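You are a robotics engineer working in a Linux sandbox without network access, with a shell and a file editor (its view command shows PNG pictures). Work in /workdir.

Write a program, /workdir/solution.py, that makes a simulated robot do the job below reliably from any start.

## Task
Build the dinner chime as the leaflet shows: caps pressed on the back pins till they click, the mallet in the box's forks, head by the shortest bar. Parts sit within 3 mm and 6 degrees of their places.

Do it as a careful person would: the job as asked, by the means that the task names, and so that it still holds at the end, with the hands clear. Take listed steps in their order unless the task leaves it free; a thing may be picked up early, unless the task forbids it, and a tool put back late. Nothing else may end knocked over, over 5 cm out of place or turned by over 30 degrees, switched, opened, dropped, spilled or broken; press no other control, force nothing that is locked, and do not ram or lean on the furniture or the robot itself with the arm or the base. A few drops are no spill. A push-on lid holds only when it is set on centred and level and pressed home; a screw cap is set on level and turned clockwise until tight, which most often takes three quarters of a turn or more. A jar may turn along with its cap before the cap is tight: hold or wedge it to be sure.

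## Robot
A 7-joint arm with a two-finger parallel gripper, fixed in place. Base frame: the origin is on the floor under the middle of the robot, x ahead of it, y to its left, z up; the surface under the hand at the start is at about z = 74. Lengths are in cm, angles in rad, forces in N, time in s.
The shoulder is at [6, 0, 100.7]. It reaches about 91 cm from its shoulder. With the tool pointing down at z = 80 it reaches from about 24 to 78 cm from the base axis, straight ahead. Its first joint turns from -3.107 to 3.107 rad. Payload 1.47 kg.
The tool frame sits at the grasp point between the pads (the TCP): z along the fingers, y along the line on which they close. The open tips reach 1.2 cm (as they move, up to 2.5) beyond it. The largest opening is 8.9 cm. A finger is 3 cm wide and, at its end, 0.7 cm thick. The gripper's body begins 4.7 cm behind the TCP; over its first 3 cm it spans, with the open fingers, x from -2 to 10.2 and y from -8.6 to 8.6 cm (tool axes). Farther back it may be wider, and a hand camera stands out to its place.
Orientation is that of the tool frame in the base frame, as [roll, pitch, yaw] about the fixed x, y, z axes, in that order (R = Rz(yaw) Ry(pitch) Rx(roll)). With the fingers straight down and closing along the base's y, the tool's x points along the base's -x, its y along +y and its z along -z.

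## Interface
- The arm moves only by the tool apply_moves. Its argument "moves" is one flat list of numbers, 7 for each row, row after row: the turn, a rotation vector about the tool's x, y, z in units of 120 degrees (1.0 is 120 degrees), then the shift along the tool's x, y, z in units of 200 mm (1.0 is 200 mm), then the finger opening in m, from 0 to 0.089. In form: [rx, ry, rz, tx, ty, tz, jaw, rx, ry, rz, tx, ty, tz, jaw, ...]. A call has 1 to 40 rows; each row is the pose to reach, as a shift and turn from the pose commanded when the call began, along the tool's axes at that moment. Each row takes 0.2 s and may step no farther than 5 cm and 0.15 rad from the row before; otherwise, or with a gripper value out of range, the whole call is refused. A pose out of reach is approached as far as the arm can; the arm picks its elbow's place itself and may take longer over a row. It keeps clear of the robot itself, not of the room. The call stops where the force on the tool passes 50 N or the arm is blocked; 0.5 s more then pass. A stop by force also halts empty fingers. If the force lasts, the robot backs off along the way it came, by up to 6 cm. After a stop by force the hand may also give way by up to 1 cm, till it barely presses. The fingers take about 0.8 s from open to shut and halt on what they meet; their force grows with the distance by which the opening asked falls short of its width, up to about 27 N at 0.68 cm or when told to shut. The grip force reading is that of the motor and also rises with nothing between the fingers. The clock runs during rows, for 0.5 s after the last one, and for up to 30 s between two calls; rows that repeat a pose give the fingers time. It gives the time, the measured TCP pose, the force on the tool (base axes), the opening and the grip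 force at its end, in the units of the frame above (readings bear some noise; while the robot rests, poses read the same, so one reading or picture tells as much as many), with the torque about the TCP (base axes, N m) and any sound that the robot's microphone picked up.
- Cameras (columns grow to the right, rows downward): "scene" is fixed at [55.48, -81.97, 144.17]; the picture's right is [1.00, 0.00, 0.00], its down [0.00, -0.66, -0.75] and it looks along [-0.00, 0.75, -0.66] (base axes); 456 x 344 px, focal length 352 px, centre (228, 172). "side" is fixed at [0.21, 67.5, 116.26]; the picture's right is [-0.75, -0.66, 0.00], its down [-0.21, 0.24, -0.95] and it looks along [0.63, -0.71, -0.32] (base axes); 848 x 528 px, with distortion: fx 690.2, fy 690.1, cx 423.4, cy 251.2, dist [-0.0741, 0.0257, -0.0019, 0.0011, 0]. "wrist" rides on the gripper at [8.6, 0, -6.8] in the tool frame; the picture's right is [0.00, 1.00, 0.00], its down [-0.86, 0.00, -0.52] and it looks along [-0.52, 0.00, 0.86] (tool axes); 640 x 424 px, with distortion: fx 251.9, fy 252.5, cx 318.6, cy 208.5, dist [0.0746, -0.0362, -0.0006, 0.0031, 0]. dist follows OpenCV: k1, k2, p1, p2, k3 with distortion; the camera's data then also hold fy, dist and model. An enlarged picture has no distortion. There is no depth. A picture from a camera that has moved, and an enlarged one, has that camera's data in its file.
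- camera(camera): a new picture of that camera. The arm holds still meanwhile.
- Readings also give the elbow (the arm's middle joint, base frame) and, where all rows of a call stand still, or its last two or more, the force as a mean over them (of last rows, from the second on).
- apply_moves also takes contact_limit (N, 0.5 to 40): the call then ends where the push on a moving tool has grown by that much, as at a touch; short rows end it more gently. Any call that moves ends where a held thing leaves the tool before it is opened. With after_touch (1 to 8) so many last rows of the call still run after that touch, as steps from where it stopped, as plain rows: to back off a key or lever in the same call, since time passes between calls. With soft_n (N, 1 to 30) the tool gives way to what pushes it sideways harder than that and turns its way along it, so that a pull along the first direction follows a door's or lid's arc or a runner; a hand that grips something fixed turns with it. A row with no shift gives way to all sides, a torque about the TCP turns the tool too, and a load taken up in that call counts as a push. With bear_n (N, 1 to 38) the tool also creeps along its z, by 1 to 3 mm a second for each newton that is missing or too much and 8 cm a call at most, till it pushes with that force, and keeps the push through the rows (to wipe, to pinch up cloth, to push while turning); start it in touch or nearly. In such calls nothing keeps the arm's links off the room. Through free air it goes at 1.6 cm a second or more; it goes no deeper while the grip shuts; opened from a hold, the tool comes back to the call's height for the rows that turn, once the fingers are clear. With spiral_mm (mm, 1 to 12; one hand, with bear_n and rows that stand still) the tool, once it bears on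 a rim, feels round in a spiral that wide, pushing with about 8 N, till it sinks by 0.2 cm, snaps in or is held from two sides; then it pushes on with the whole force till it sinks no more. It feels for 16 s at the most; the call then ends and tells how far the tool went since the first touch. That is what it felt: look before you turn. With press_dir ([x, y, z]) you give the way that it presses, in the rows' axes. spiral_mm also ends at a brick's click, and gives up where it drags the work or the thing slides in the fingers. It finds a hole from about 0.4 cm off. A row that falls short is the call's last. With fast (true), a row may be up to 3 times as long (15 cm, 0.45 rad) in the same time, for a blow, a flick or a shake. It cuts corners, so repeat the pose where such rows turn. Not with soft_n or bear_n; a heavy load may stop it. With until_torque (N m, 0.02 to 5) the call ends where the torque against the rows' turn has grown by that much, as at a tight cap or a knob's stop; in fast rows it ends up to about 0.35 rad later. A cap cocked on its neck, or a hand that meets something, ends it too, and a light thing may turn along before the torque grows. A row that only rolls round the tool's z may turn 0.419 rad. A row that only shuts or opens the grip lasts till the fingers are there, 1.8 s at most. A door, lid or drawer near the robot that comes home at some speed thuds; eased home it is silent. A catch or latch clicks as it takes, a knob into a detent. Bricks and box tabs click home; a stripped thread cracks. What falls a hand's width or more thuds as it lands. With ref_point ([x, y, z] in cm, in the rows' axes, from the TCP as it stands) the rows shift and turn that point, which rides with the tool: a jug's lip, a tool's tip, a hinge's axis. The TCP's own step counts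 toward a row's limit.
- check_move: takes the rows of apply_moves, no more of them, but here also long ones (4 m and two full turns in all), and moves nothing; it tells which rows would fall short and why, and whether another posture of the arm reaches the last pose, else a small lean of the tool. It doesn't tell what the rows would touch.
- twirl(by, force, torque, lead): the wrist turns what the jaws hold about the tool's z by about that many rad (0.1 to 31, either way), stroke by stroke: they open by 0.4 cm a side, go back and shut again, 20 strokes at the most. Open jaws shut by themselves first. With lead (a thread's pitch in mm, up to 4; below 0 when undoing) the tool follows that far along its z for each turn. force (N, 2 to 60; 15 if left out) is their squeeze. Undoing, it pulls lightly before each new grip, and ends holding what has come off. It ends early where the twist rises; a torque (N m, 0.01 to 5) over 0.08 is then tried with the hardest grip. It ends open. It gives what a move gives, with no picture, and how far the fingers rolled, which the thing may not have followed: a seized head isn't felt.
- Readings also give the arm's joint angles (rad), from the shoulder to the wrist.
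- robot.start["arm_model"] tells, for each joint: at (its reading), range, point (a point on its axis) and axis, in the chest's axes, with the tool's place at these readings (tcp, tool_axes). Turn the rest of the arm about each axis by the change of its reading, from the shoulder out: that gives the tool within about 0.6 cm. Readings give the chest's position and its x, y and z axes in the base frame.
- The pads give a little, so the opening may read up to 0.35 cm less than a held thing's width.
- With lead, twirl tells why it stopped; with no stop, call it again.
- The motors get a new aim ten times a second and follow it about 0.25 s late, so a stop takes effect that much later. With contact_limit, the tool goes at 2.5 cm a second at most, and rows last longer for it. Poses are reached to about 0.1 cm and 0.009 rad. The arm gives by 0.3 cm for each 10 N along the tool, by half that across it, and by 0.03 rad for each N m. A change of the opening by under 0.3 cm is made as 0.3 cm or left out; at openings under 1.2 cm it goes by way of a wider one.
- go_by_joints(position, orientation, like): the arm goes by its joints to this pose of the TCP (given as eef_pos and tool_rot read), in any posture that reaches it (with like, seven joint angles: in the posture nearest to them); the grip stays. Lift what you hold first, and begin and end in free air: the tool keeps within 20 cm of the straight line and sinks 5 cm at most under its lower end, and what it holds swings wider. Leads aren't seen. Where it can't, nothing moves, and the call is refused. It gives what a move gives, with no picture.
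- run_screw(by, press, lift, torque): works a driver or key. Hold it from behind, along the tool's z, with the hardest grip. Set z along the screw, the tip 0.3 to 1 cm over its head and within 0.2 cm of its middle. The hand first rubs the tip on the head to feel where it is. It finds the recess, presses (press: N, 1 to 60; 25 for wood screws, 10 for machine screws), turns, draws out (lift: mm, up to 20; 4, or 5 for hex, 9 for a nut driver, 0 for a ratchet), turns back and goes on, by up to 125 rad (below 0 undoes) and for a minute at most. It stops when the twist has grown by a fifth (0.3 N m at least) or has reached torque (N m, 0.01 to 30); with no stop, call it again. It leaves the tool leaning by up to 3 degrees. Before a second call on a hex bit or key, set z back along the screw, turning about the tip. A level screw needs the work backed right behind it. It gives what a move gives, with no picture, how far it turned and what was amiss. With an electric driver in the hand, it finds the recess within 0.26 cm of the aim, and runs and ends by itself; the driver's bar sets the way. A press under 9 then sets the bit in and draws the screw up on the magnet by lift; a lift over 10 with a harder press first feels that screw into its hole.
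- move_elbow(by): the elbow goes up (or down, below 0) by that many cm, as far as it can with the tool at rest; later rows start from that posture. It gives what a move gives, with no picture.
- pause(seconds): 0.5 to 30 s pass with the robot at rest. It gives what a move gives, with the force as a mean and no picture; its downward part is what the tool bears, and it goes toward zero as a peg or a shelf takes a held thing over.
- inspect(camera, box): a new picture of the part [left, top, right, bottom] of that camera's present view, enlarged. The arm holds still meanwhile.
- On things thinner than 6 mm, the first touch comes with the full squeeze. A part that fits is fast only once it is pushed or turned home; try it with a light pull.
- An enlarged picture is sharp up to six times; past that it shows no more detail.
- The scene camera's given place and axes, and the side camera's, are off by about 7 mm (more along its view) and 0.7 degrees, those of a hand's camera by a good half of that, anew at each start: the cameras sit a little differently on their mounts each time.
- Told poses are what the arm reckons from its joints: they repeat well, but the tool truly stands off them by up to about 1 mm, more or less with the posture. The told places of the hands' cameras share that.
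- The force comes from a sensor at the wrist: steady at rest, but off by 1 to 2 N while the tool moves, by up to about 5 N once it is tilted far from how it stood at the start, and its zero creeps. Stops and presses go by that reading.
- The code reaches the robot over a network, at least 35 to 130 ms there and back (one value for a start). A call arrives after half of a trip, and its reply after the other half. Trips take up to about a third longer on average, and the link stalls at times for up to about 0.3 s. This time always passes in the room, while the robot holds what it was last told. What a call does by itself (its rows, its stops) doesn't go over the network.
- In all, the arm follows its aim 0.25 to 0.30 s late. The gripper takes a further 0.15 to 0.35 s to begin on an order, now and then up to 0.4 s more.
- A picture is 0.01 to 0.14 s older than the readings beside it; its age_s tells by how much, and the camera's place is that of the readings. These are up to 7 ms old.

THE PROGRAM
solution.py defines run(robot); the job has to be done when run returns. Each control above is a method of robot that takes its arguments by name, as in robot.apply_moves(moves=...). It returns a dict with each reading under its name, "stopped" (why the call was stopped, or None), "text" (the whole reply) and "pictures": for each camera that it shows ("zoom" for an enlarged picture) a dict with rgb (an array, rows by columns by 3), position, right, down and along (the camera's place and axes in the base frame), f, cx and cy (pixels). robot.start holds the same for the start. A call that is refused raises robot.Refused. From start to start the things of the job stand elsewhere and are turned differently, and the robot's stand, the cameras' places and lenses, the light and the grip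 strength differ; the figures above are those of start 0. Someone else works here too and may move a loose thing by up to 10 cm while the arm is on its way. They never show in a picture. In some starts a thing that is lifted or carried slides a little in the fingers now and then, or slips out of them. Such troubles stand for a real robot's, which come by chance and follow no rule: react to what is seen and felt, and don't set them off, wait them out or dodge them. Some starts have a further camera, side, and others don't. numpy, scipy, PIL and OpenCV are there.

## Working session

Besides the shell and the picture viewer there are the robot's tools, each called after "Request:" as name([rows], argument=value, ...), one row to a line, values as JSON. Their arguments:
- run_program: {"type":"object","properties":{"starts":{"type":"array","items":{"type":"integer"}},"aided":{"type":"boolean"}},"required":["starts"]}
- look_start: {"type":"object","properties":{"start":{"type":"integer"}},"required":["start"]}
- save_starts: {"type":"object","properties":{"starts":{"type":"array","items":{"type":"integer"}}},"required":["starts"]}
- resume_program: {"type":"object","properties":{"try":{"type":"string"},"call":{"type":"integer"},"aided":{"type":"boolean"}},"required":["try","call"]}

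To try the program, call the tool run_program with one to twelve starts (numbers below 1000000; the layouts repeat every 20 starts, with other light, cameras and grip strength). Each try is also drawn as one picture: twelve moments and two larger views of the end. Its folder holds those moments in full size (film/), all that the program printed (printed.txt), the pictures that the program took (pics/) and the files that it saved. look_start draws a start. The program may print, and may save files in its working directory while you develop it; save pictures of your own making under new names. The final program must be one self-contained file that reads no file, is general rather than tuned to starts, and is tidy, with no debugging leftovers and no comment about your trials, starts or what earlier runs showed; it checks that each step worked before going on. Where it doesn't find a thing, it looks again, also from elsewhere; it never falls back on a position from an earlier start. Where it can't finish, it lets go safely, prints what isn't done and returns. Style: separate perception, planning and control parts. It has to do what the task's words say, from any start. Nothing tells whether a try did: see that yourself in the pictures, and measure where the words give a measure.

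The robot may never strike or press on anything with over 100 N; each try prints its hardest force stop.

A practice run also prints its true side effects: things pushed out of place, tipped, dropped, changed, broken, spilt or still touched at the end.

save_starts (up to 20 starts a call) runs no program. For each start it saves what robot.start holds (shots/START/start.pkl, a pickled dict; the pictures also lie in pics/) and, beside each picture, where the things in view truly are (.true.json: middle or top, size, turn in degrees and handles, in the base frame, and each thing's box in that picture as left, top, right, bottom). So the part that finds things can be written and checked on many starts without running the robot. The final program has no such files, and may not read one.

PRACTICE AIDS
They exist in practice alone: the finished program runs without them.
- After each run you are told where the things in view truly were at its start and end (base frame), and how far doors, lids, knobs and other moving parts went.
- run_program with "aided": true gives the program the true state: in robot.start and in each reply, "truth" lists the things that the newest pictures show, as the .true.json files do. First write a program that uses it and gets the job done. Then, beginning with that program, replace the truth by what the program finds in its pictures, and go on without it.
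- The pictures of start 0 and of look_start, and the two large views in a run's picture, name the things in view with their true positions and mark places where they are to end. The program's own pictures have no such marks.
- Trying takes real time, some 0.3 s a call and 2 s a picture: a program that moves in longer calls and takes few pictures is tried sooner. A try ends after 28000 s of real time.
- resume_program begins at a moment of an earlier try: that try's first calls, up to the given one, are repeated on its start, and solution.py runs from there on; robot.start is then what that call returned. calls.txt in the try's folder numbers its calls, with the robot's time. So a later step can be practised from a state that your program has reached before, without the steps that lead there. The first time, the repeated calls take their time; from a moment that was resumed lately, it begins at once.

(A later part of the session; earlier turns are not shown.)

Request:
run_program(starts=[62,46], aided=true)

```text
start 62: the program ran to its end; ended at 578 s after 388 calls; force stops 0; side effects: none; picture: runs/013_start62/film.png
truly, at the start (base frame, cm): sound box middle [52.3, -40.4, 77.5], turned -144.0 degrees; cushion strip middle [41.8, -71.9, 74.5], turned -135.0 degrees; cushion strip middle [33.3, -57.7, 74.5], turned -47.0 degrees; longest chime bar middle [71.2, -20.4, 75.7], turned -141.0 degrees; long chime bar middle [79.9, -13.3, 75.7], turned -141.0 degrees; short chime bar middle [66.9, -23.9, 75.7], turned -141.0 degrees; shortest chime bar middle [75.5, -16.8, 75.7], turned -141.0 degrees; mallet middle [27.6, -67.0, 76.5], turned -55.0 degrees; pin cap middle [24.1, -33.1, 74.8], turned -16.0 degrees; pin cap middle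 [28.7, -37.0, 74.8], turned -161.0 degrees; pin cap middle [34.5, -65.6, 74.8], turned 96.0 degrees; pin cap middle [42.1, -57.5, 74.8], turned 74.0 degrees; bar rest middle [73.4, -18.6, 74.7], turned -141.0 degrees
truly, at the end (base frame, cm): sound box middle [51.9, -39.8, 77.5], turned -144.0 degrees; cushion strip middle [50.1, -37.4, 78.9], turned -138.0 degrees; cushion strip middle [55.4, -44.5, 78.9], turned 31.0 degrees; longest chime bar middle [59.6, -36.0, 79.7], turned -144.0 degrees; long chime bar middle [55.0, -39.3, 79.7], turned -144.0 degrees; short chime bar middle [50.6, -42.6, 79.7], turned -144.0 degrees; shortest chime bar middle [46.0, -45.9, 79.7], turned -144.0 degrees; mallet middle [45.6, -30.9, 80.3], turned -144.0 degrees; pin cap middle [48.1, -48.8, 81.0], turned 1.0 degrees; pin cap middle [53.0, -46.0, 81.0], turned -156.0 degrees; pin cap middle [57.8, -43.1, 81.0], turned 118.0 degrees; pin cap middle [62.6, -40.2, 81.0], turned 89.0 degrees; bar rest middle [73.4, -18.6, 74.7], turned -141.0 degrees; leaflet middle [69.1, -66.2, 87.3], turned -126.0 degrees; mallet holder middle [27.5, -66.7, 75.6], turned -55.0 degrees
[174] cap of the longest bar: it slipped out of the fingers
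[224] cap of the long bar: it slipped out of the fingers
[280] cap of the short bar: it slipped out of the fingers
[329] cap of the shortest bar: it slipped out of the fingers
[388] The dinner chime is built.
t 578 calls 388 done 11

start 46: the program ran to its end; ended at 578 s after 340 calls; force stops 0; side effects: none; picture: runs/013_start46/film.png
truly, at the start (base frame, cm): sound box middle [61.7, -8.9, 77.5], turned -88.0 degrees; cushion strip middle [61.6, -25.2, 74.5], turned 0.0 degrees; cushion strip middle [51.3, -30.5, 74.5], turned -7.0 degrees; longest chime bar middle [54.6, 18.7, 75.7], turned -123.0 degrees; long chime bar middle [60.7, 28.0, 75.7], turned -123.0 degrees; short chime bar middle [51.5, 14.0, 75.7], turned -123.0 degrees; shortest chime bar middle [57.7, 23.3, 75.7], turned -123.0 degrees; mallet middle [67.7, -47.5, 76.5], turned -16.0 degrees; pin cap middle [56.1, -41.0, 74.8], turned -108.0 degrees; pin cap middle [57.6, -37.1, 74.8], turned -30.0 degrees; pin cap middle [71.5, -30.7, 74.8], turned -94.0 degrees; pin cap middle [81.0, -26.5, 74.8], turned -87.0 degrees; bar rest middle [56.1, 21.0, 74.7], turned -123.0 degrees
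truly, at the end (base frame, cm): sound box middle [60.7, -9.0, 77.5], turned -90.0 degrees; cushion strip middle [57.8, -9.1, 78.9], turned 95.0 degrees; cushion strip middle [66.7, -9.1, 78.9], turned 84.0 degrees; longest chime bar middle [62.4, -0.7, 79.7], turned -90.0 degrees; long chime bar middle [62.3, -6.2, 79.7], turned -90.0 degrees; short chime bar middle [62.2, -11.8, 79.7], turned -90.0 degrees; shortest chime bar middle [62.1, -17.5, 79.7], turned -91.0 degrees; mallet middle [67.7, -47.5, 76.5], turned -16.0 degrees; pin cap middle [67.6, -0.7, 81.0], turned -69.0 degrees; pin cap middle [66.3, -23.8, 74.8], turned 69.0 degrees; pin cap middle [67.0, -6.3, 81.0], turned 178.0 degrees; pin cap middle [66.4, -11.9, 81.0], turned 76.0 degrees; leaflet middle [89.7, -1.0, 87.3], turned -90.0 degrees; mallet holder middle [67.4, -47.4, 75.6], turned -16.0 degrees; bar rest middle [56.1, 21.0, 74.7], turned -123.0 degrees
[143] cap of the longest bar: it slipped out of the fingers
[183] cap of the long bar: it slipped out of the fingers
solution.py:1795: UserWarning: Gimbal lock detected. Setting third angle to zero since it is not possible to uniquely determine all angles.
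  r = f(*a, **k); show(r, *a, **k); return r
[263] cap of the short bar: it slipped out of the fingers
[333] cap of the shortest bar: the arm did not reach a pose
[334] cap of the shortest bar: the arm did not reach a pose
[335] cap of the shortest bar: the arm did not reach a pose
[336] cap of the shortest bar: the arm did not reach a pose
[337] cap of the shortest bar: the arm did not reach a pose
[338] cap of the shortest bar: the arm did not reach a pose
[339] cap of the shortest bar: the arm did not reach a pose
[339] Not done (the cap of the shortest bar could not be seated): cap of the shortest bar, mallet
t 578 calls 340 done 9
```

```bash
cd /workdir && ls && ls src runs | head -80 && wc -l src/*.py && cat build.sh && cat tools/dev.py
```

```text
build.sh
pics
runs
shots
solution.py
src
start0
tools
viz
runs:
002_start1
003_start0
004_start0
005_start0
006_start22
006_start28
006_start31
006_start37
007_start21
007_start23
007_start24
007_start26
007_start32
007_start33
007_start34
007_start35
008_start0
008_start21
008_start23
008_start28
009_start41
009_start44
009_start45
009_start46
009_start47
009_start49
009_start50
009_start51
009_start52
009_start53
009_start54
009_start55
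010_start49
011_start49
012_start2
013_start46
013_start62

src:
10_model.py
15_kit.py
20_view.py
25_detect.py
27_stray.py
30_scene.py
40_plan.py
50_arm.py
60_job.py
probe_base.py
   90 src/10_model.py
  121 src/15_kit.py
  260 src/20_view.py
  189 src/25_detect.py
   80 src/27_stray.py
  186 src/30_scene.py
  316 src/40_plan.py
  137 src/50_arm.py
  389 src/60_job.py
   54 src/probe_base.py
 1822 total
#!/bin/bash
# build.sh [final | "6,7,8" [seed]]   (steps at which the dev build lets the part fall once)
cd /workdir; cat src/[0-9]*.py > solution.py
[ "$1" = final ] || { cat tools/dev.py; echo "_DROP = [$1]; _SEED = ${2:-0}"; } >> solution.py
python -c "import solution" && wc -l solution.py
python -m pyflakes solution.py 2>/dev/null | head


# ===== development logger (not part of the final file) =====
import pickle as _pickle, traceback as _tb, json as _json
np.set_printoptions(precision=2, suppress=True, linewidth=200)
_LOG = []; _VIEWS = []; _STATE = {'n': 0, 't': 0.0, 'job': None, 'truth': None}
def _log(*a): _LOG.append('[%d %.0fs] ' % (_STATE['n'], _STATE['t']) + ' '.join(str(x) for x in a))
def _p(T): return '(%.2f %.2f %.2f|%.1f %.1f %.1f)' % (*T[:3, 3], *np.degrees(Rotation.from_matrix(T[:3, :3]).as_euler('xyz')))
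def _d(a, b):
    t = inverse(a) @ b
    return '<%.2f %.2f %.2f|%.1f %.1f %.1f>' % (*t[:3, 3], *np.degrees(turn_between(np.eye(4), t)))
class _Robot:
    def __init__(s, r): s._r = r; s.start = r.start; s.Refused = r.Refused
    def __getattr__(s, name):
        f = getattr(s._r, name)
        def g(**k):
            r = f(**k); _STATE['n'] += 1; _STATE['t'] = r.get('time_s', _STATE['t']); _STATE['truth'] = r.get('truth') or _STATE['truth']
            if name not in ('camera', 'inspect'):
                extra = [l for l in r['text'].split('\n') if l.split(':')[0] not in ('time_s', 'eef_pos', 'tool_rot', 'wrist_force', 'mean force', 'ft_torque', 'opening', 'grasp_force', 'joint angles', 'elbow', 'chest position', 'chest axes') and not l.startswith('joints allow')]
                _log('  ', name[:5], len(k.get('moves', [])) // 7, {a: b for a, b in k.items() if a != 'moves'} or '', r.get('eef_pos'), 'F', r.get('wrist_force'), 'o', r.get('opening'), 'g', r.get('grasp_force'), ' / '.join(e.replace('the force on the tool changed by as much as was asked', 'TOUCH').split('; the commanded')[0][:150] for e in extra))
            return r
        return g
def _wrap(owner, name, show):
    glob = owner is None
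    f = globals()[name] if glob else getattr(owner, name)
    def g(*a, **k):
        r = f(*a, **k); show(r, *a, **k); return r
    if glob: globals()[name] = g
    else: setattr(owner, name, g)
def _pre(owner, name, show):
    f = getattr(owner, name)
    def g(*a, **k):
        show(*a, **k); return f(*a, **k)
    setattr(owner, name, g)
def _view(r, eye, picture, *a):
    j = _STATE['job']; r.n = _STATE['n']; sc = j.scene
    _VIEWS.append(dict({k: v for k, v in picture.items() if k != 'rgb'}, n=r.n, tool=r.tool, opening=eye.arm.opening, mount=eye.mount.error.copy(), box=sc.box, table_z=sc.table_z,
                       grip=j.grip, holding=getattr(eye.arm.holding, 'size', None), done=[sc.wanted.index(s) for s in sc.done], truth=_STATE['truth'],
                       loose=[(p.shape.size, p.pose) for p in sc.loose]))
_wrap(Eye, '_view', _view)
_fs = fit_shape
def fit_shape(shape, guess, views, *a, **k):
    r = _fs(shape, guess, views, *a, **k)
    import sys
    who = sys._getframe(1).f_code.co_name
    if who == 'fit_resting': who = sys._getframe(2).f_code.co_name
    if who not in ('<listcomp>', '<genexpr>', 'find_box', 'find_parts', 'fit_in_hand', 'fit_anyhow'):
        _log(who, shape.kind, _p(r.pose), _d(guess, r.pose), 'sup %.2f seen %.2f err %.2f' % (r.support, r.seen, r.error), 'sd', (r.spread * [10, 10, 10, 57, 57, 57]))
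    return r
_wrap(None, 'fit_in_hand', lambda r, shape, grip, view, *a: _log('in_hand', shape.kind, _p(inverse(view.tool) @ r.pose), _d(view.tool @ grip, r.pose), 'sup %.2f seen %.2f err %.2f' % (r.support, r.seen, r.error), 'sd', (r.spread * [10, 10, 10, 57, 57, 57])))
def _true_in_hand(r, shape, grip, view, *a):
    T = _STATE['truth']
    if T:
        t = min(T, key=lambda t: np.linalg.norm(np.array(t['centre']) - r.pose[:3, 3]))
        _log('   TRUE', t['name'], 'in tool', apply(inverse(view.tool), t['centre']), 'est-true', r.pose[:3, 3] - t['centre'], 'tilt', t['tilt'], 'est %.1f' % np.degrees(tilt_of(r.pose)))
_wrap(None, 'fit_in_hand', _true_in_hand)
_wrap(Scene, 'update', lambda r, sc, view, *a, **k: _log('update', view.n, ' '.join('%s%.0f(%.1f %.1f q%.2f)' % (p.shape.kind[0], p.shape.size[0], *p.pose[:2, 3], p.quality) for p in sc.loose if p.seen_in is view), 'n', len(sc.loose)))
_wrap(None, 'plan_grasp', lambda r, sc, part, *a, **k: _log('plan', part.shape.kind, _p(part.pose), r and ('c%.1f' % r.cost, np.degrees(hand_angles(r.tool)), 't%.0f s%.1f' % (np.degrees(wrist_turn(r.tool)), stretch(r.tool)), _p(r.grip))))
_pre(Job, 'build', lambda j, step: _log('=====', step.name, 'table_z %.2f' % j.scene.table_z))
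for _n in ('seat', 'take', 'put_down', 'rake', 'press_home', 'confirm', 'check', 'true_up_mallet'): _pre(Job, _n, lambda j, *a, _n=_n, **k: _log('--', _n))
_pre(Job, 'examine', lambda j, shape, spot: _log('-- examine', shape.kind, spot))
_wrap(None, 'carve_lumps', lambda r, *a: _log('lumps', [(c.mean(axis=0), len(c)) for c in r[:4]]))
def _any(r, shape, *a):
    _log('anyhow', _p(r.pose), 'tilt %.0f sup %.2f seen %.2f err %.2f' % (np.degrees(tilt_of(r.pose)), r.support, r.seen, r.error))
    T = _STATE['truth']
    if T:
        t = min(T, key=lambda t: np.linalg.norm(np.array(t['centre']) - r.pose[:3, 3])); _log('   TRUE', t['name'], t['centre'], 'tilt', t['tilt'], 'yaw', t['yaw'])
_wrap(None, 'fit_anyhow', _any)
_travel = Arm.travel; _DROPPED = set()
def _dropping_travel(arm, goal, opening=None):
    import sys
    job = _STATE['job']; key = len(job.scene.done)
    if arm.holding is not None and key in _DROP and key not in _DROPPED and sys._getframe(2).f_code.co_name == 'seat':
        _DROPPED.add(key); rng = np.random.default_rng(int(abs(arm.robot.start['eef_pos'][0]) * 100) + key + _SEED)
        rows = plan_path(arm.pose, arm.turn, goal, 3.0, 0.11); k = int(rng.integers(0, len(rows)))
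        if k > 12: arm._send(rows[:k - 6]); rows = rows[k - 6:]; k = 6
        rows = (rows + [goal] * 4)[:k + 4]; moves = []
        for i, pose in enumerate(rows):
            s = inverse(arm.pose) @ pose
            moves += [*turn_between(np.eye(4), s) / rad(120), *s[:3, 3] / 20.0, 0.0 if i < k else (arm.holding.size[1] + 0.6) / 100]
        _log('FORCED DROP', k); arm._note(arm.robot.apply_moves(moves=[float(v) for v in moves])); arm._send([arm.pose] * 6)
    return _travel(arm, goal, opening)
Arm.travel = _dropping_travel
_print = print
def print(*a): _log('PRINT', *a); _print('[%d]' % _STATE['n'], *a)
_init = Job.__init__
def _newinit(self, robot): _init(self, robot); _STATE['job'] = self
Job.__init__ = _newinit
_run = run
def run(robot):
    try: _run(_Robot(robot))
    except Exception: _log(_tb.format_exc()); _print(_tb.format_exc()[-600:])
    finally:
        open('log.txt', 'w').write('\n'.join(_LOG) + '\n'); _pickle.dump(_VIEWS, open('views.pkl', 'wb'))
        _print('t %.0f calls %d done %d' % (_STATE['t'], _STATE['n'], len(_STATE['job'].scene.done)))
```

```bash
cd /workdir && cat src/10_model.py src/15_kit.py src/20_view.py
```

```text
"""Build the dinner chime: strips on the pin rows, bars on the pins, caps on the back pins, mallet in the forks.

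Parts of this file: geometry, the kit's shapes, perception, planning, control, and the job itself.
Lengths are in cm and angles in rad; poses are 4 x 4 matrices in the base frame.
"""
import math
from contextlib import suppress
from dataclasses import dataclass, field, replace
from itertools import product

import cv2
import numpy as np
from scipy import ndimage
from scipy.spatial.transform import Rotation

rad = math.radians

# ---------------------------------------------------------------------------------------------------------------------
# Geometry
# ---------------------------------------------------------------------------------------------------------------------

UP = np.array([0.0, 0.0, 1.0])


def wrap(angle):
    return (angle + math.pi) % (2 * math.pi) - math.pi


def pose_of(rotation, position):
    pose = np.eye(4)
    pose[:3, :3] = rotation
    pose[:3, 3] = position
    return pose


def twist(six):
    """The pose made of a shift (first three) and a rotation vector (last three)."""
    return pose_of(cv2.Rodrigues(np.array(six[3:], float))[0], six[:3])


def flat_pose(x, y, z, yaw=0.0):
    return twist([x, y, z, 0.0, 0.0, yaw])


def inverse(pose):
    return pose_of(pose[:3, :3].T, -pose[:3, :3].T @ pose[:3, 3])


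def apply(pose, points):
    return np.asarray(points, float) @ pose[:3, :3].T + pose[:3, 3]


def shifted(pose, shift):
    return pose_of(pose[:3, :3], pose[:3, 3] + shift)


def yaw_of(pose):
    return math.atan2(pose[1, 0], pose[0, 0])


def tilt_of(pose):
    return math.acos(np.clip(pose[2, 2], -1, 1))


def turn_between(a, b):
    return Rotation.from_matrix(a[:3, :3].T @ b[:3, :3]).as_rotvec()


def unit(vector):
    return vector / max(np.linalg.norm(vector), 1e-9)


def gap_xy(a, b):
    return math.hypot(a[0, 3] - b[0, 3], a[1, 3] - b[1, 3])


def cuboid(size, centre=(0, 0, 0)):
    signs = np.array([[x, y, z] for x in (-1, 1) for y in (-1, 1) for z in (-1, 1)])
    return signs * np.array(size) / 2 + centre


def ring(radius, centre=(0, 0, 0), count=20):
    angles = np.arange(count) * 2 * math.pi / count
    return np.column_stack([radius * np.cos(angles), radius * np.sin(angles), np.zeros(count)]) + centre


def ball(radius, centre):
    return np.vstack([ring(radius * math.cos(a), np.add(centre, UP * radius * math.sin(a)), 24)
                      for a in np.linspace(-1.45, 1.45, 13)])


# ---------------------------------------------------------------------------------------------------------------------
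# The kit and the hand
# ---------------------------------------------------------------------------------------------------------------------

TABLE_Z = 74.0
BOX_SIZE = (27.0, 25.0, 4.0)
BOX_HEIGHT = 4.4
PIN_HEIGHT = 2.7
BAR_LENGTHS = (19.0, 17.0, 15.0, 13.0)
BAR_XS = (-8.4, -2.8, 2.8, 8.4)
BAR_ROW_Y = 1.5
BAR_HOLE_SHARE = 0.276
SOUND_HOLE_RADIUS = 1.1
RACK_HEIGHT = 1.4
MALLET_SEAT = (0.03, -10.92, 1.92)
FORK_XS = (-6.47, 6.03)
HEAD_X, HEAD_RADIUS, SHAFT_END = 8.5, 1.35, 7.2


@dataclass(eq=False)
class Piece:
    """A convex body (or a flat patch) of one shade, whose outline is searched for in pictures."""
    points: np.ndarray
    shade: str
    spacing: float
    top_only: bool = False
    layer: int = 0          # hides the pieces of its own layer and of those under it


@dataclass(eq=False)
class Shape:
    """A kind of thing. Parts have their origin in the middle and x along their length."""
    kind: str
    size: tuple
    pieces: list
    holes: tuple = ()
    play: float = 0.0       # how far its pieces may be off their places


def cylinder_along_x(radius, start, end):
    return np.vstack([ring(radius, (0, 0, x), 16)[:, [2, 0, 1]] for x in (start, end)])


BOX = Shape("box", BOX_SIZE,
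            [Piece(cuboid(BOX_SIZE, (0, 0, -BOX_SIZE[2] / 2)), "wood", 0.5, top_only=True, layer=-1)]
            + [Piece(ring(SOUND_HOLE_RADIUS, (x, BAR_ROW_Y, 0), 24), "hole", 0.3) for x in BAR_XS])
STRIP = Shape("strip", (21.0, 1.75, 1.0), [Piece(cuboid((21.0, 1.75, 1.0)), "green", 0.25)], (-8.44, -2.81, 2.81, 8.44))
BARS = [Shape("bar", (length, 3.2, 0.6), [Piece(cuboid((length, 3.2, 0.6)), "brass", 0.25)],
              (-BAR_HOLE_SHARE * length, BAR_HOLE_SHARE * length)) for length in BAR_LENGTHS]
CAP = Shape("cap", (1.6, 1.6, 1.6),
            [Piece(np.vstack([ring(0.8, (0, 0, -0.8)), ring(0.8, (0, 0, 0.5)), ring(0.6, (0, 0, 0.8))]), "red", 0.12)])
MALLET = Shape("mallet", (19.7, 1.1, 1.1),
               [Piece(cylinder_along_x(0.55, -9.85, SHAFT_END), "tan", 0.3), Piece(ball(HEAD_RADIUS, (HEAD_X, 0, 0)), "dark", 0.15)])


def pin_xy(column, back):
    """Where a pin stands on the box. The box's origin is the middle of its top, with y toward the back."""
    return BAR_XS[column], BAR_ROW_Y + (1 if back else -1) * BAR_HOLE_SHARE * BAR_LENGTHS[column]


@dataclass(eq=False)
class Step:
    """One part of the leaflet's build, with its seat in the box's frame."""
    name: str
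    shape: Shape
    seat: np.ndarray
    entry: float            # how far over its seat the part first meets a pin or fork


def leaflet_steps():
    steps = []
    for back, name in ((True, "back"), (False, "front")):
        (x0, y0), (x1, y1) = pin_xy(0, back), pin_xy(3, back)
        seat = flat_pose((x0 + x1) / 2, (y0 + y1) / 2, 0.5, math.atan2(y1 - y0, x1 - x0))
        steps.append(Step(f"{name} cushion strip", STRIP, seat, PIN_HEIGHT))
    names = ("longest", "long", "short", "shortest")
    for name, bar, x in zip(names, BARS, BAR_XS):
        steps.append(Step(f"{name} bar", bar, flat_pose(x, BAR_ROW_Y, 1.3, math.pi / 2), PIN_HEIGHT - 1.0))
    for column, name in enumerate(names):
        steps.append(Step(f"cap of the {name} bar", CAP, flat_pose(*pin_xy(column, True), 2.6), PIN_HEIGHT - 1.8))
    return steps + [Step("mallet", MALLET, flat_pose(*MALLET_SEAT), 1.25)]


def assembly(steps):
    """The box with the parts of these steps on it, as one shape."""
    layers = {"strip": 1, "bar": 2, "cap": 3, "mallet": 3}
    parts = [Piece(apply(step.seat, piece.points), piece.shade, 3 * piece.spacing, layer=layers[step.shape.kind])
             for step in steps for piece in step.shape.pieces]
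    return Shape("box", BOX_SIZE, BOX.pieces + parts, play=0.12)


def likenesses(shape):
    """The turns about its upright axis that leave a part as it was."""
    count = {"cap": 24, "mallet": 1}.get(shape.kind, 2)
    return [flat_pose(0, 0, 0, 2 * math.pi * k / count) for k in range(count)]


def envelope(shape, pose, margin=0.25):
    """Convex bodies that hold a part with some margin."""
    bounds = [(piece.points.min(axis=0), piece.points.max(axis=0)) for piece in shape.pieces]
    return [apply(pose, cuboid(high - low + 2 * margin, (high + low) / 2)) for low, high in bounds]


def tip_length(opening):
    """How far the finger tips reach beyond the TCP."""
    return float(np.interp(opening, [0.0, 1.8, 3.0, 4.2, 6.0, 8.9], [2.46, 2.54, 2.5, 2.4, 2.13, 1.25]))


def finger_hulls(opening):
    """Convex bodies, in the tool frame, that hold all that the hand camera sees of the two fingers."""
    tip, inner = tip_length(opening), opening / 2
    hulls = []
    for side in (-1, 1):
        pad = [[x, side * y, z] for x in (-1.75, 1.75)
               for y, z in ((inner - 0.1, tip + 0.1), (inner + 0.95, tip + 0.1), (inner - 0.1, tip - 6.5), (inner + 1.6, tip - 4.5))]
        links = [[x, side * y, z] for x in (-2.0, 2.0)
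                 for y, z in ((inner + 0.1, tip - 4.2), (inner + 2.0, tip - 4.0), (inner - 0.2, tip - 7.5), (7.5, -5.5), (0.0, -6.0))]
        hulls += [np.array(pad), np.array(links)]
    return hulls


# ---------------------------------------------------------------------------------------------------------------------
# Perception: pictures
# ---------------------------------------------------------------------------------------------------------------------

def ramp(value, low, high):
    return np.clip((value - low) / (high - low), 0.0, 1.0)


def hull_seen_from(eye, points):
    """The corners of a convex body's outline as seen from a point, in clockwise order on the picture."""
    rays = points - eye
    rays /= np.linalg.norm(rays, axis=1, keepdims=True)
    along = rays.mean(axis=0)
    along /= np.linalg.norm(along)
    right = np.cross(along, np.eye(3)[np.argmin(np.abs(along))])
    right /= np.linalg.norm(right)
    flat = np.column_stack([rays @ right, rays @ np.cross(along, right)]) / np.maximum(rays @ along, 0.02)[:, None]
    return cv2.convexHull((flat * 1000).astype(np.float32), clockwise=False, returnPoints=False)[:, 0]


def behind_hull(eye, hull, points):
    """Which of the points lie within the outline of a convex body, as seen from the eye."""
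    corners = hull[hull_seen_from(eye, hull)] - eye
    normals = np.cross(corners, np.roll(corners, -1, axis=0))
    return np.all((points - eye) @ normals.T > 0, axis=1)


def told_pose(picture):
    axes = np.column_stack([picture["right"], picture["down"], picture["along"]])
    return pose_of(Rotation.from_matrix(axes).as_matrix(), picture["position"])


class Mount:
    """How the hand camera truly sits, as a correction to its told pose."""

    def __init__(self):
        self.error = np.eye(4)


class View:
    """One picture of the hand camera, with its geometry and its colours relative to the table's."""

    def __init__(self, picture, tool, opening, mount, table_colour=None):
        self.rgb = np.asarray(picture["rgb"], np.float32)
        self.told = told_pose(picture)
        self.tool, self.mount = tool, mount
        self.focal = picture["f"]
        self.matrix = np.array([[picture["f"], 0, picture["cx"] - 0.5],
                                [0, picture.get("fy", picture["f"]), picture["cy"] - 0.5], [0, 0, 1]])
        self.dist = np.array(picture.get("dist", np.zeros(5)), float)
        self.screens = [apply(tool, hull) for hull in finger_hulls(opening)]
        self.smooth = cv2.GaussianBlur(np.sqrt(self.rgb + 8), (0, 0), 0.7)
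        self._shades = {}
        self._measure_colours(table_colour)

    def _measure_colours(self, table_colour):
        image = cv2.GaussianBlur(self.rgb, (0, 0), 0.8) + 6
        redness, yellowness = np.log(image[..., 0] / image[..., 1]), np.log(image[..., 1] / image[..., 2])
        light = image.mean(axis=2)
        if table_colour is None:
            creamy = (np.abs(redness - 0.06) < 0.16) & (np.abs(yellowness - 0.19) < 0.17) & (light > 90)
            table = creamy & (image.max(axis=2) < 257)
            table_colour = (0.06, 0.19, 220.0)
            if table.sum() > 3000:
                table_colour = (np.median(redness[table]), np.median(yellowness[table]), np.median(light[creamy]))
        self.table_colour = table_colour
        self.redness, self.yellowness, self.light = redness - table_colour[0], yellowness - table_colour[1], light / table_colour[2]

    def shade(self, name):
        """How much each pixel looks like the named material, from 0 to 1."""
        if name not in self._shades:
            r, y, light = self.redness, self.yellowness, self.light
            lit = ramp(light, 0.08, 0.16)
            rules = {
                "green": lambda: ramp(-r, 0.2, 0.45) * ramp(y, -0.1, 0.05),
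                "red": lambda: ramp(r - np.maximum(y, 0), 0.35, 0.65) * ramp(r, 0.45, 0.65) * lit,
                "gold": lambda: ramp(y - np.maximum(r, 0), 0.25, 0.45) * ramp(r, -0.2, -0.05) * lit,
                "brass": lambda: np.maximum(self.shade("gold"), ramp(self.rgb[..., :2].min(axis=2), 225, 250) * ramp(light, 1.0, 1.1)),
                "wood": lambda: ramp(r, 0.1, 0.24) * ramp(-r, -0.75, -0.6) * ramp(-y, -0.6, -0.45) * ramp(-light, -0.8, -0.6) * lit,
                "tan": lambda: ramp(r, 0.05, 0.15) * ramp(y, 0.08, 0.2) * ramp(-y, -0.7, -0.55) * ramp(light, 0.3, 0.45) * ramp(r - y, 0.2, 0.05),
                "dark": lambda: ramp(-light, -0.5, -0.35) * ramp(-np.abs(r), -0.25, -0.12) * ramp(-y, -0.2, -0.05),
                "hole": lambda: ramp(-light, -0.28, -0.16),
                "table": lambda: ramp(-np.abs(r), -0.2, -0.12) * ramp(-np.abs(y), -0.3, -0.2) * ramp(light, 0.35, 0.5),
            }
            self._shades[name] = rules[name]().astype(np.float32)
        return self._shades[name]

    @property
    def pose(self):
        return self.told @ self.mount.error

    @property
    def eye(self):
        return self.pose[:3, 3]

    def project(self, points, pose=None):
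        """Pixels and depths of base-frame points."""
        local = apply(inverse(self.pose if pose is None else pose), points)
        depth = local[:, 2]
        x, y = np.clip(local[:, :2] / np.maximum(depth, 1e-3)[:, None], -1.5, 1.5).T
        k1, k2, p1, p2, k3 = self.dist[:5]
        r2 = x * x + y * y
        gain = 1 + r2 * (k1 + r2 * (k2 + r2 * k3))
        bent = np.column_stack([x * gain + 2 * p1 * x * y + p2 * (r2 + 2 * x * x),
                                y * gain + p1 * (r2 + 2 * y * y) + 2 * p2 * x * y])
        bent[r2 > 2.3] = 9.0
        return bent * np.diag(self.matrix)[:2] + self.matrix[:2, 2], depth

    def on_plane(self, pixels, z):
        """Where the rays through these pixels meet a level plane."""
        flat = cv2.undistortPoints(np.asarray(pixels, np.float64).reshape(-1, 1, 2), self.matrix, self.dist)[:, 0]
        rays = np.column_stack([flat, np.ones(len(flat))]) @ self.pose[:3, :3].T
        return self.eye + rays * ((z - self.eye[2]) / np.minimum(rays[:, 2], -0.05))[:, None]

    def sees(self, points, screens=(), border=4, past_fingers=False):
        """Which base-frame points are in the picture and hidden neither by the fingers nor by the given bodies."""
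        pixels, depth = self.project(points)
        height, width = self.rgb.shape[:2]
        seen = (depth > 2) & np.all((pixels >= border) & (pixels <= [width - 1 - border, height - 1 - border]), axis=1)
        for hull in list(screens) + ([] if past_fingers else self.screens):
            seen &= ~behind_hull(self.eye, hull, points)
        return seen

    def sample(self, image, pixels):
        pixels = np.asarray(pixels, np.float32)
        grid = pixels if pixels.ndim == 3 else pixels[None]
        values = cv2.remap(image, grid[..., 0], grid[..., 1], cv2.INTER_LINEAR, borderMode=cv2.BORDER_REPLICATE)
        return values if pixels.ndim == 3 else values[0]

    def share(self, name, points, screens=()):
        """The mean likeness to a material at those of the points that can be seen, or None if too few can."""
        seen = self.sees(points, screens)
        if seen.sum() < 0.3 * len(points):
            return None
        return float(self.sample(self.shade(name), self.project(points[seen])[0]).mean())

    def plan_map(self, image, z, origin, cell, count):
        """The image laid out on a level plane (rows along y, columns along x), and where it is known."""
        ys, xs = np.mgrid[0:count, 0:count] * cell
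        points = np.column_stack([xs.ravel() + origin[0], ys.ravel() + origin[1], np.full(xs.size, z)])
        known = self.sees(points).reshape(count, count)
        return self.sample(image, self.project(points)[0].reshape(count, count, 2)) * known, known


# ---------------------------------------------------------------------------------------------------------------------
# Perception: fitting shapes to their outlines
# ---------------------------------------------------------------------------------------------------------------------

ON_TABLE = (2.0, 2.0, 0.02, 0.002, 0.002, 0.3)
MOUNT_SPREAD = np.array([0.3, 0.3, 0.6, 0.008, 0.008, 0.008])


@dataclass
class Fit:
    """A pose, with how well the pictures bear it out."""
    pose: np.ndarray
    support: float          # share of the visible outline that was found where the pose puts it
    seen: float             # share of the outline that was visible
    spread: np.ndarray      # how uncertain the pose's six numbers remain
    error: float = 0.0      # of the outline, in pixels


def outline_points(piece, eye):
    """Points along a piece's outline as seen from the eye, and the outline's direction there (both in its own frame)."""
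    corners = piece.points[hull_seen_from(eye, piece.points)]
    steps = np.roll(corners, -1, axis=0) - corners
    lengths = np.linalg.norm(steps, axis=1)
    ends = np.cumsum(lengths)
    marks = np.arange(piece.spacing / 2, ends[-1], piece.spacing)
    edge = np.searchsorted(ends, marks)
    points = corners[edge] + steps[edge] * (1 - (ends[edge] - marks) / lengths[edge])[:, None]
    keep = points[:, 2] > piece.points[:, 2].max() - 1e-6 if piece.top_only else np.ones(len(points), bool)
    return points[keep], (steps[edge] / lengths[edge, None])[keep]


def find_edges(view, shade, pixels, normals, reach):
    """Along each normal, the offset in pixels of the best step from the shade to anything else, and its strength."""
    half = math.ceil(reach.max()) + 4
    offsets = np.arange(-2 * half, 2 * half + 1) / 2
    grid = pixels[:, None] + normals[:, None] * offsets[None, :, None]
    colour, likeness = view.sample(view.smooth, grid), view.sample(view.shade(shade), grid)
    step = np.linalg.norm(colour[:, 6:-2] - colour[:, 2:-6], axis=2)
    inside, outside, offsets = likeness[:, :-8], likeness[:, 8:], offsets[4:-4]
    peak = np.zeros(step.shape, bool)
    peak[:, 1:-1] = (step[:, 1:-1] >= step[:, :-2]) & (step[:, 1:-1] > step[:, 2:])
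    strength = np.minimum(step, 3.0) / 3.0 * (0.2 + 0.8 * inside) * (1 - 0.8 * outside) * peak
    strength *= np.abs(offsets) <= reach[:, None]
    best = np.clip(np.argmax(strength * np.exp(-0.5 * (offsets / reach[:, None]) ** 2), axis=1), 1, len(offsets) - 2)
    rows = np.arange(len(best))
    before, at, after = step[rows, best - 1], step[rows, best], step[rows, best + 1]
    shift = np.clip(0.5 * (before - after) / np.minimum(before - 2 * at + after, -1e-6), -0.5, 0.5)
    return offsets[best] + shift / 2, strength[rows, best]


def match_outline(shape, pose, view, reach_cm, screens, past_fingers):
    """Outline points of the shape that the view shows, each with the edge found near it."""
    eye = apply(inverse(pose), view.eye)
    found, total = [], 0
    for piece in shape.pieces:
        points, tangents = outline_points(piece, eye)
        total += len(points)
        others = [apply(pose, other.points) for other in shape.pieces
                  if other is not piece and other.shade != "hole" and other.layer >= piece.layer]
        seen = view.sees(apply(pose, points), list(screens) + others, 4, past_fingers) if len(points) else np.zeros(0, bool)
        if not seen.any():
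            continue
        points, tangents = points[seen], tangents[seen]
        pixels, depth = view.project(apply(pose, points))
        along = view.project(apply(pose, points + 0.05 * tangents))[0] - pixels
        scale = np.linalg.norm(along, axis=1) + 1e-9
        normals = np.column_stack([along[:, 1], -along[:, 0]]) / scale[:, None]
        offset, strength = find_edges(view, piece.shade, pixels, normals, np.clip(reach_cm * view.focal / depth, 2.0, 40.0))
        worth = np.minimum(scale / 0.05 * piece.spacing / 3.0, 1.0)
        found.append((points, pixels + normals * offset[:, None], normals, strength, worth))
    return ([np.concatenate(column) for column in zip(*found)] if found else None), total


def fit_shape(shape, guess, views, freedom=ON_TABLE, reaches=(0.8, 0.4, 0.2, 0.1), screens=(), mount=None,
              past_fingers=False):
    """Move the shape till its outline meets the edges in the views.

    `freedom` is how far it may plausibly be from the guess, in its own frame. With `mount`, the way in which the
    camera sits on the hand is fitted too. `past_fingers` is for a thing between the pads, which they cannot hide.
    """
    spread = np.array(freedom, float)
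    params = np.zeros(6)
    if mount is not None:
        spread = np.concatenate([spread, MOUNT_SPREAD])
        params = np.concatenate([params, mount.error[:3, 3], turn_between(np.eye(4), mount.error)])
    for reach in reaches:
        matches = [(view,) + match_outline(shape, guess @ twist(params[:6]), view, reach, screens, past_fingers) for view in views]
        total = sum(match[2] for match in matches)
        matches = [(view, found) for view, found, _ in matches if found is not None]
        if not matches:
            return Fit(guess, 0.0, 0.0, spread[:6])

        def misses(values):
            pose = guess @ twist(values[:6])
            error = None if mount is None else twist(values[6:])
            return np.concatenate([
                ((view.project(apply(pose, found[0]), None if error is None else view.told @ error)[0] - found[1]) * found[2]).sum(axis=1)
                for view, found in matches])

        strength, worth = (np.concatenate([found[k] for _, found in matches]) for k in (3, 4))
        pixels_per_cm = np.concatenate([view.focal / view.project(apply(guess, found[0]))[1] for view, found in matches])
        for narrowing in (1.0, 0.5, 0.3, 0.2):
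            miss = misses(params)
            slopes = np.column_stack([(misses(params + 1e-4 * axis) - miss) / 1e-4 for axis in np.eye(len(params))])
            tolerance = np.maximum(reach * np.abs(pixels_per_cm) * narrowing, 0.7)
            weight = ramp(strength, 0.03, 0.3) * worth / (1 + (miss / tolerance) ** 2) ** 2
            normal = slopes.T @ (slopes * weight[:, None]) + np.diag(spread ** -2)
            params = params - np.linalg.solve(normal, slopes.T @ (weight * miss) + params / spread ** 2)
        if mount is not None:
            mount.error = twist(params[6:])
    miss = misses(params)
    agrees = (np.abs(miss) < np.maximum(1.3, shape.play * pixels_per_cm)) & (strength > 0.06)
    return Fit(guess @ twist(params[:6]), float(worth[agrees].sum() / worth.sum()), len(miss) / max(total, 1),
               np.sqrt(np.diag(np.linalg.inv(normal)))[:6], float(np.sqrt(np.mean(miss[agrees] ** 2))) if agrees.any() else 9.0)
```

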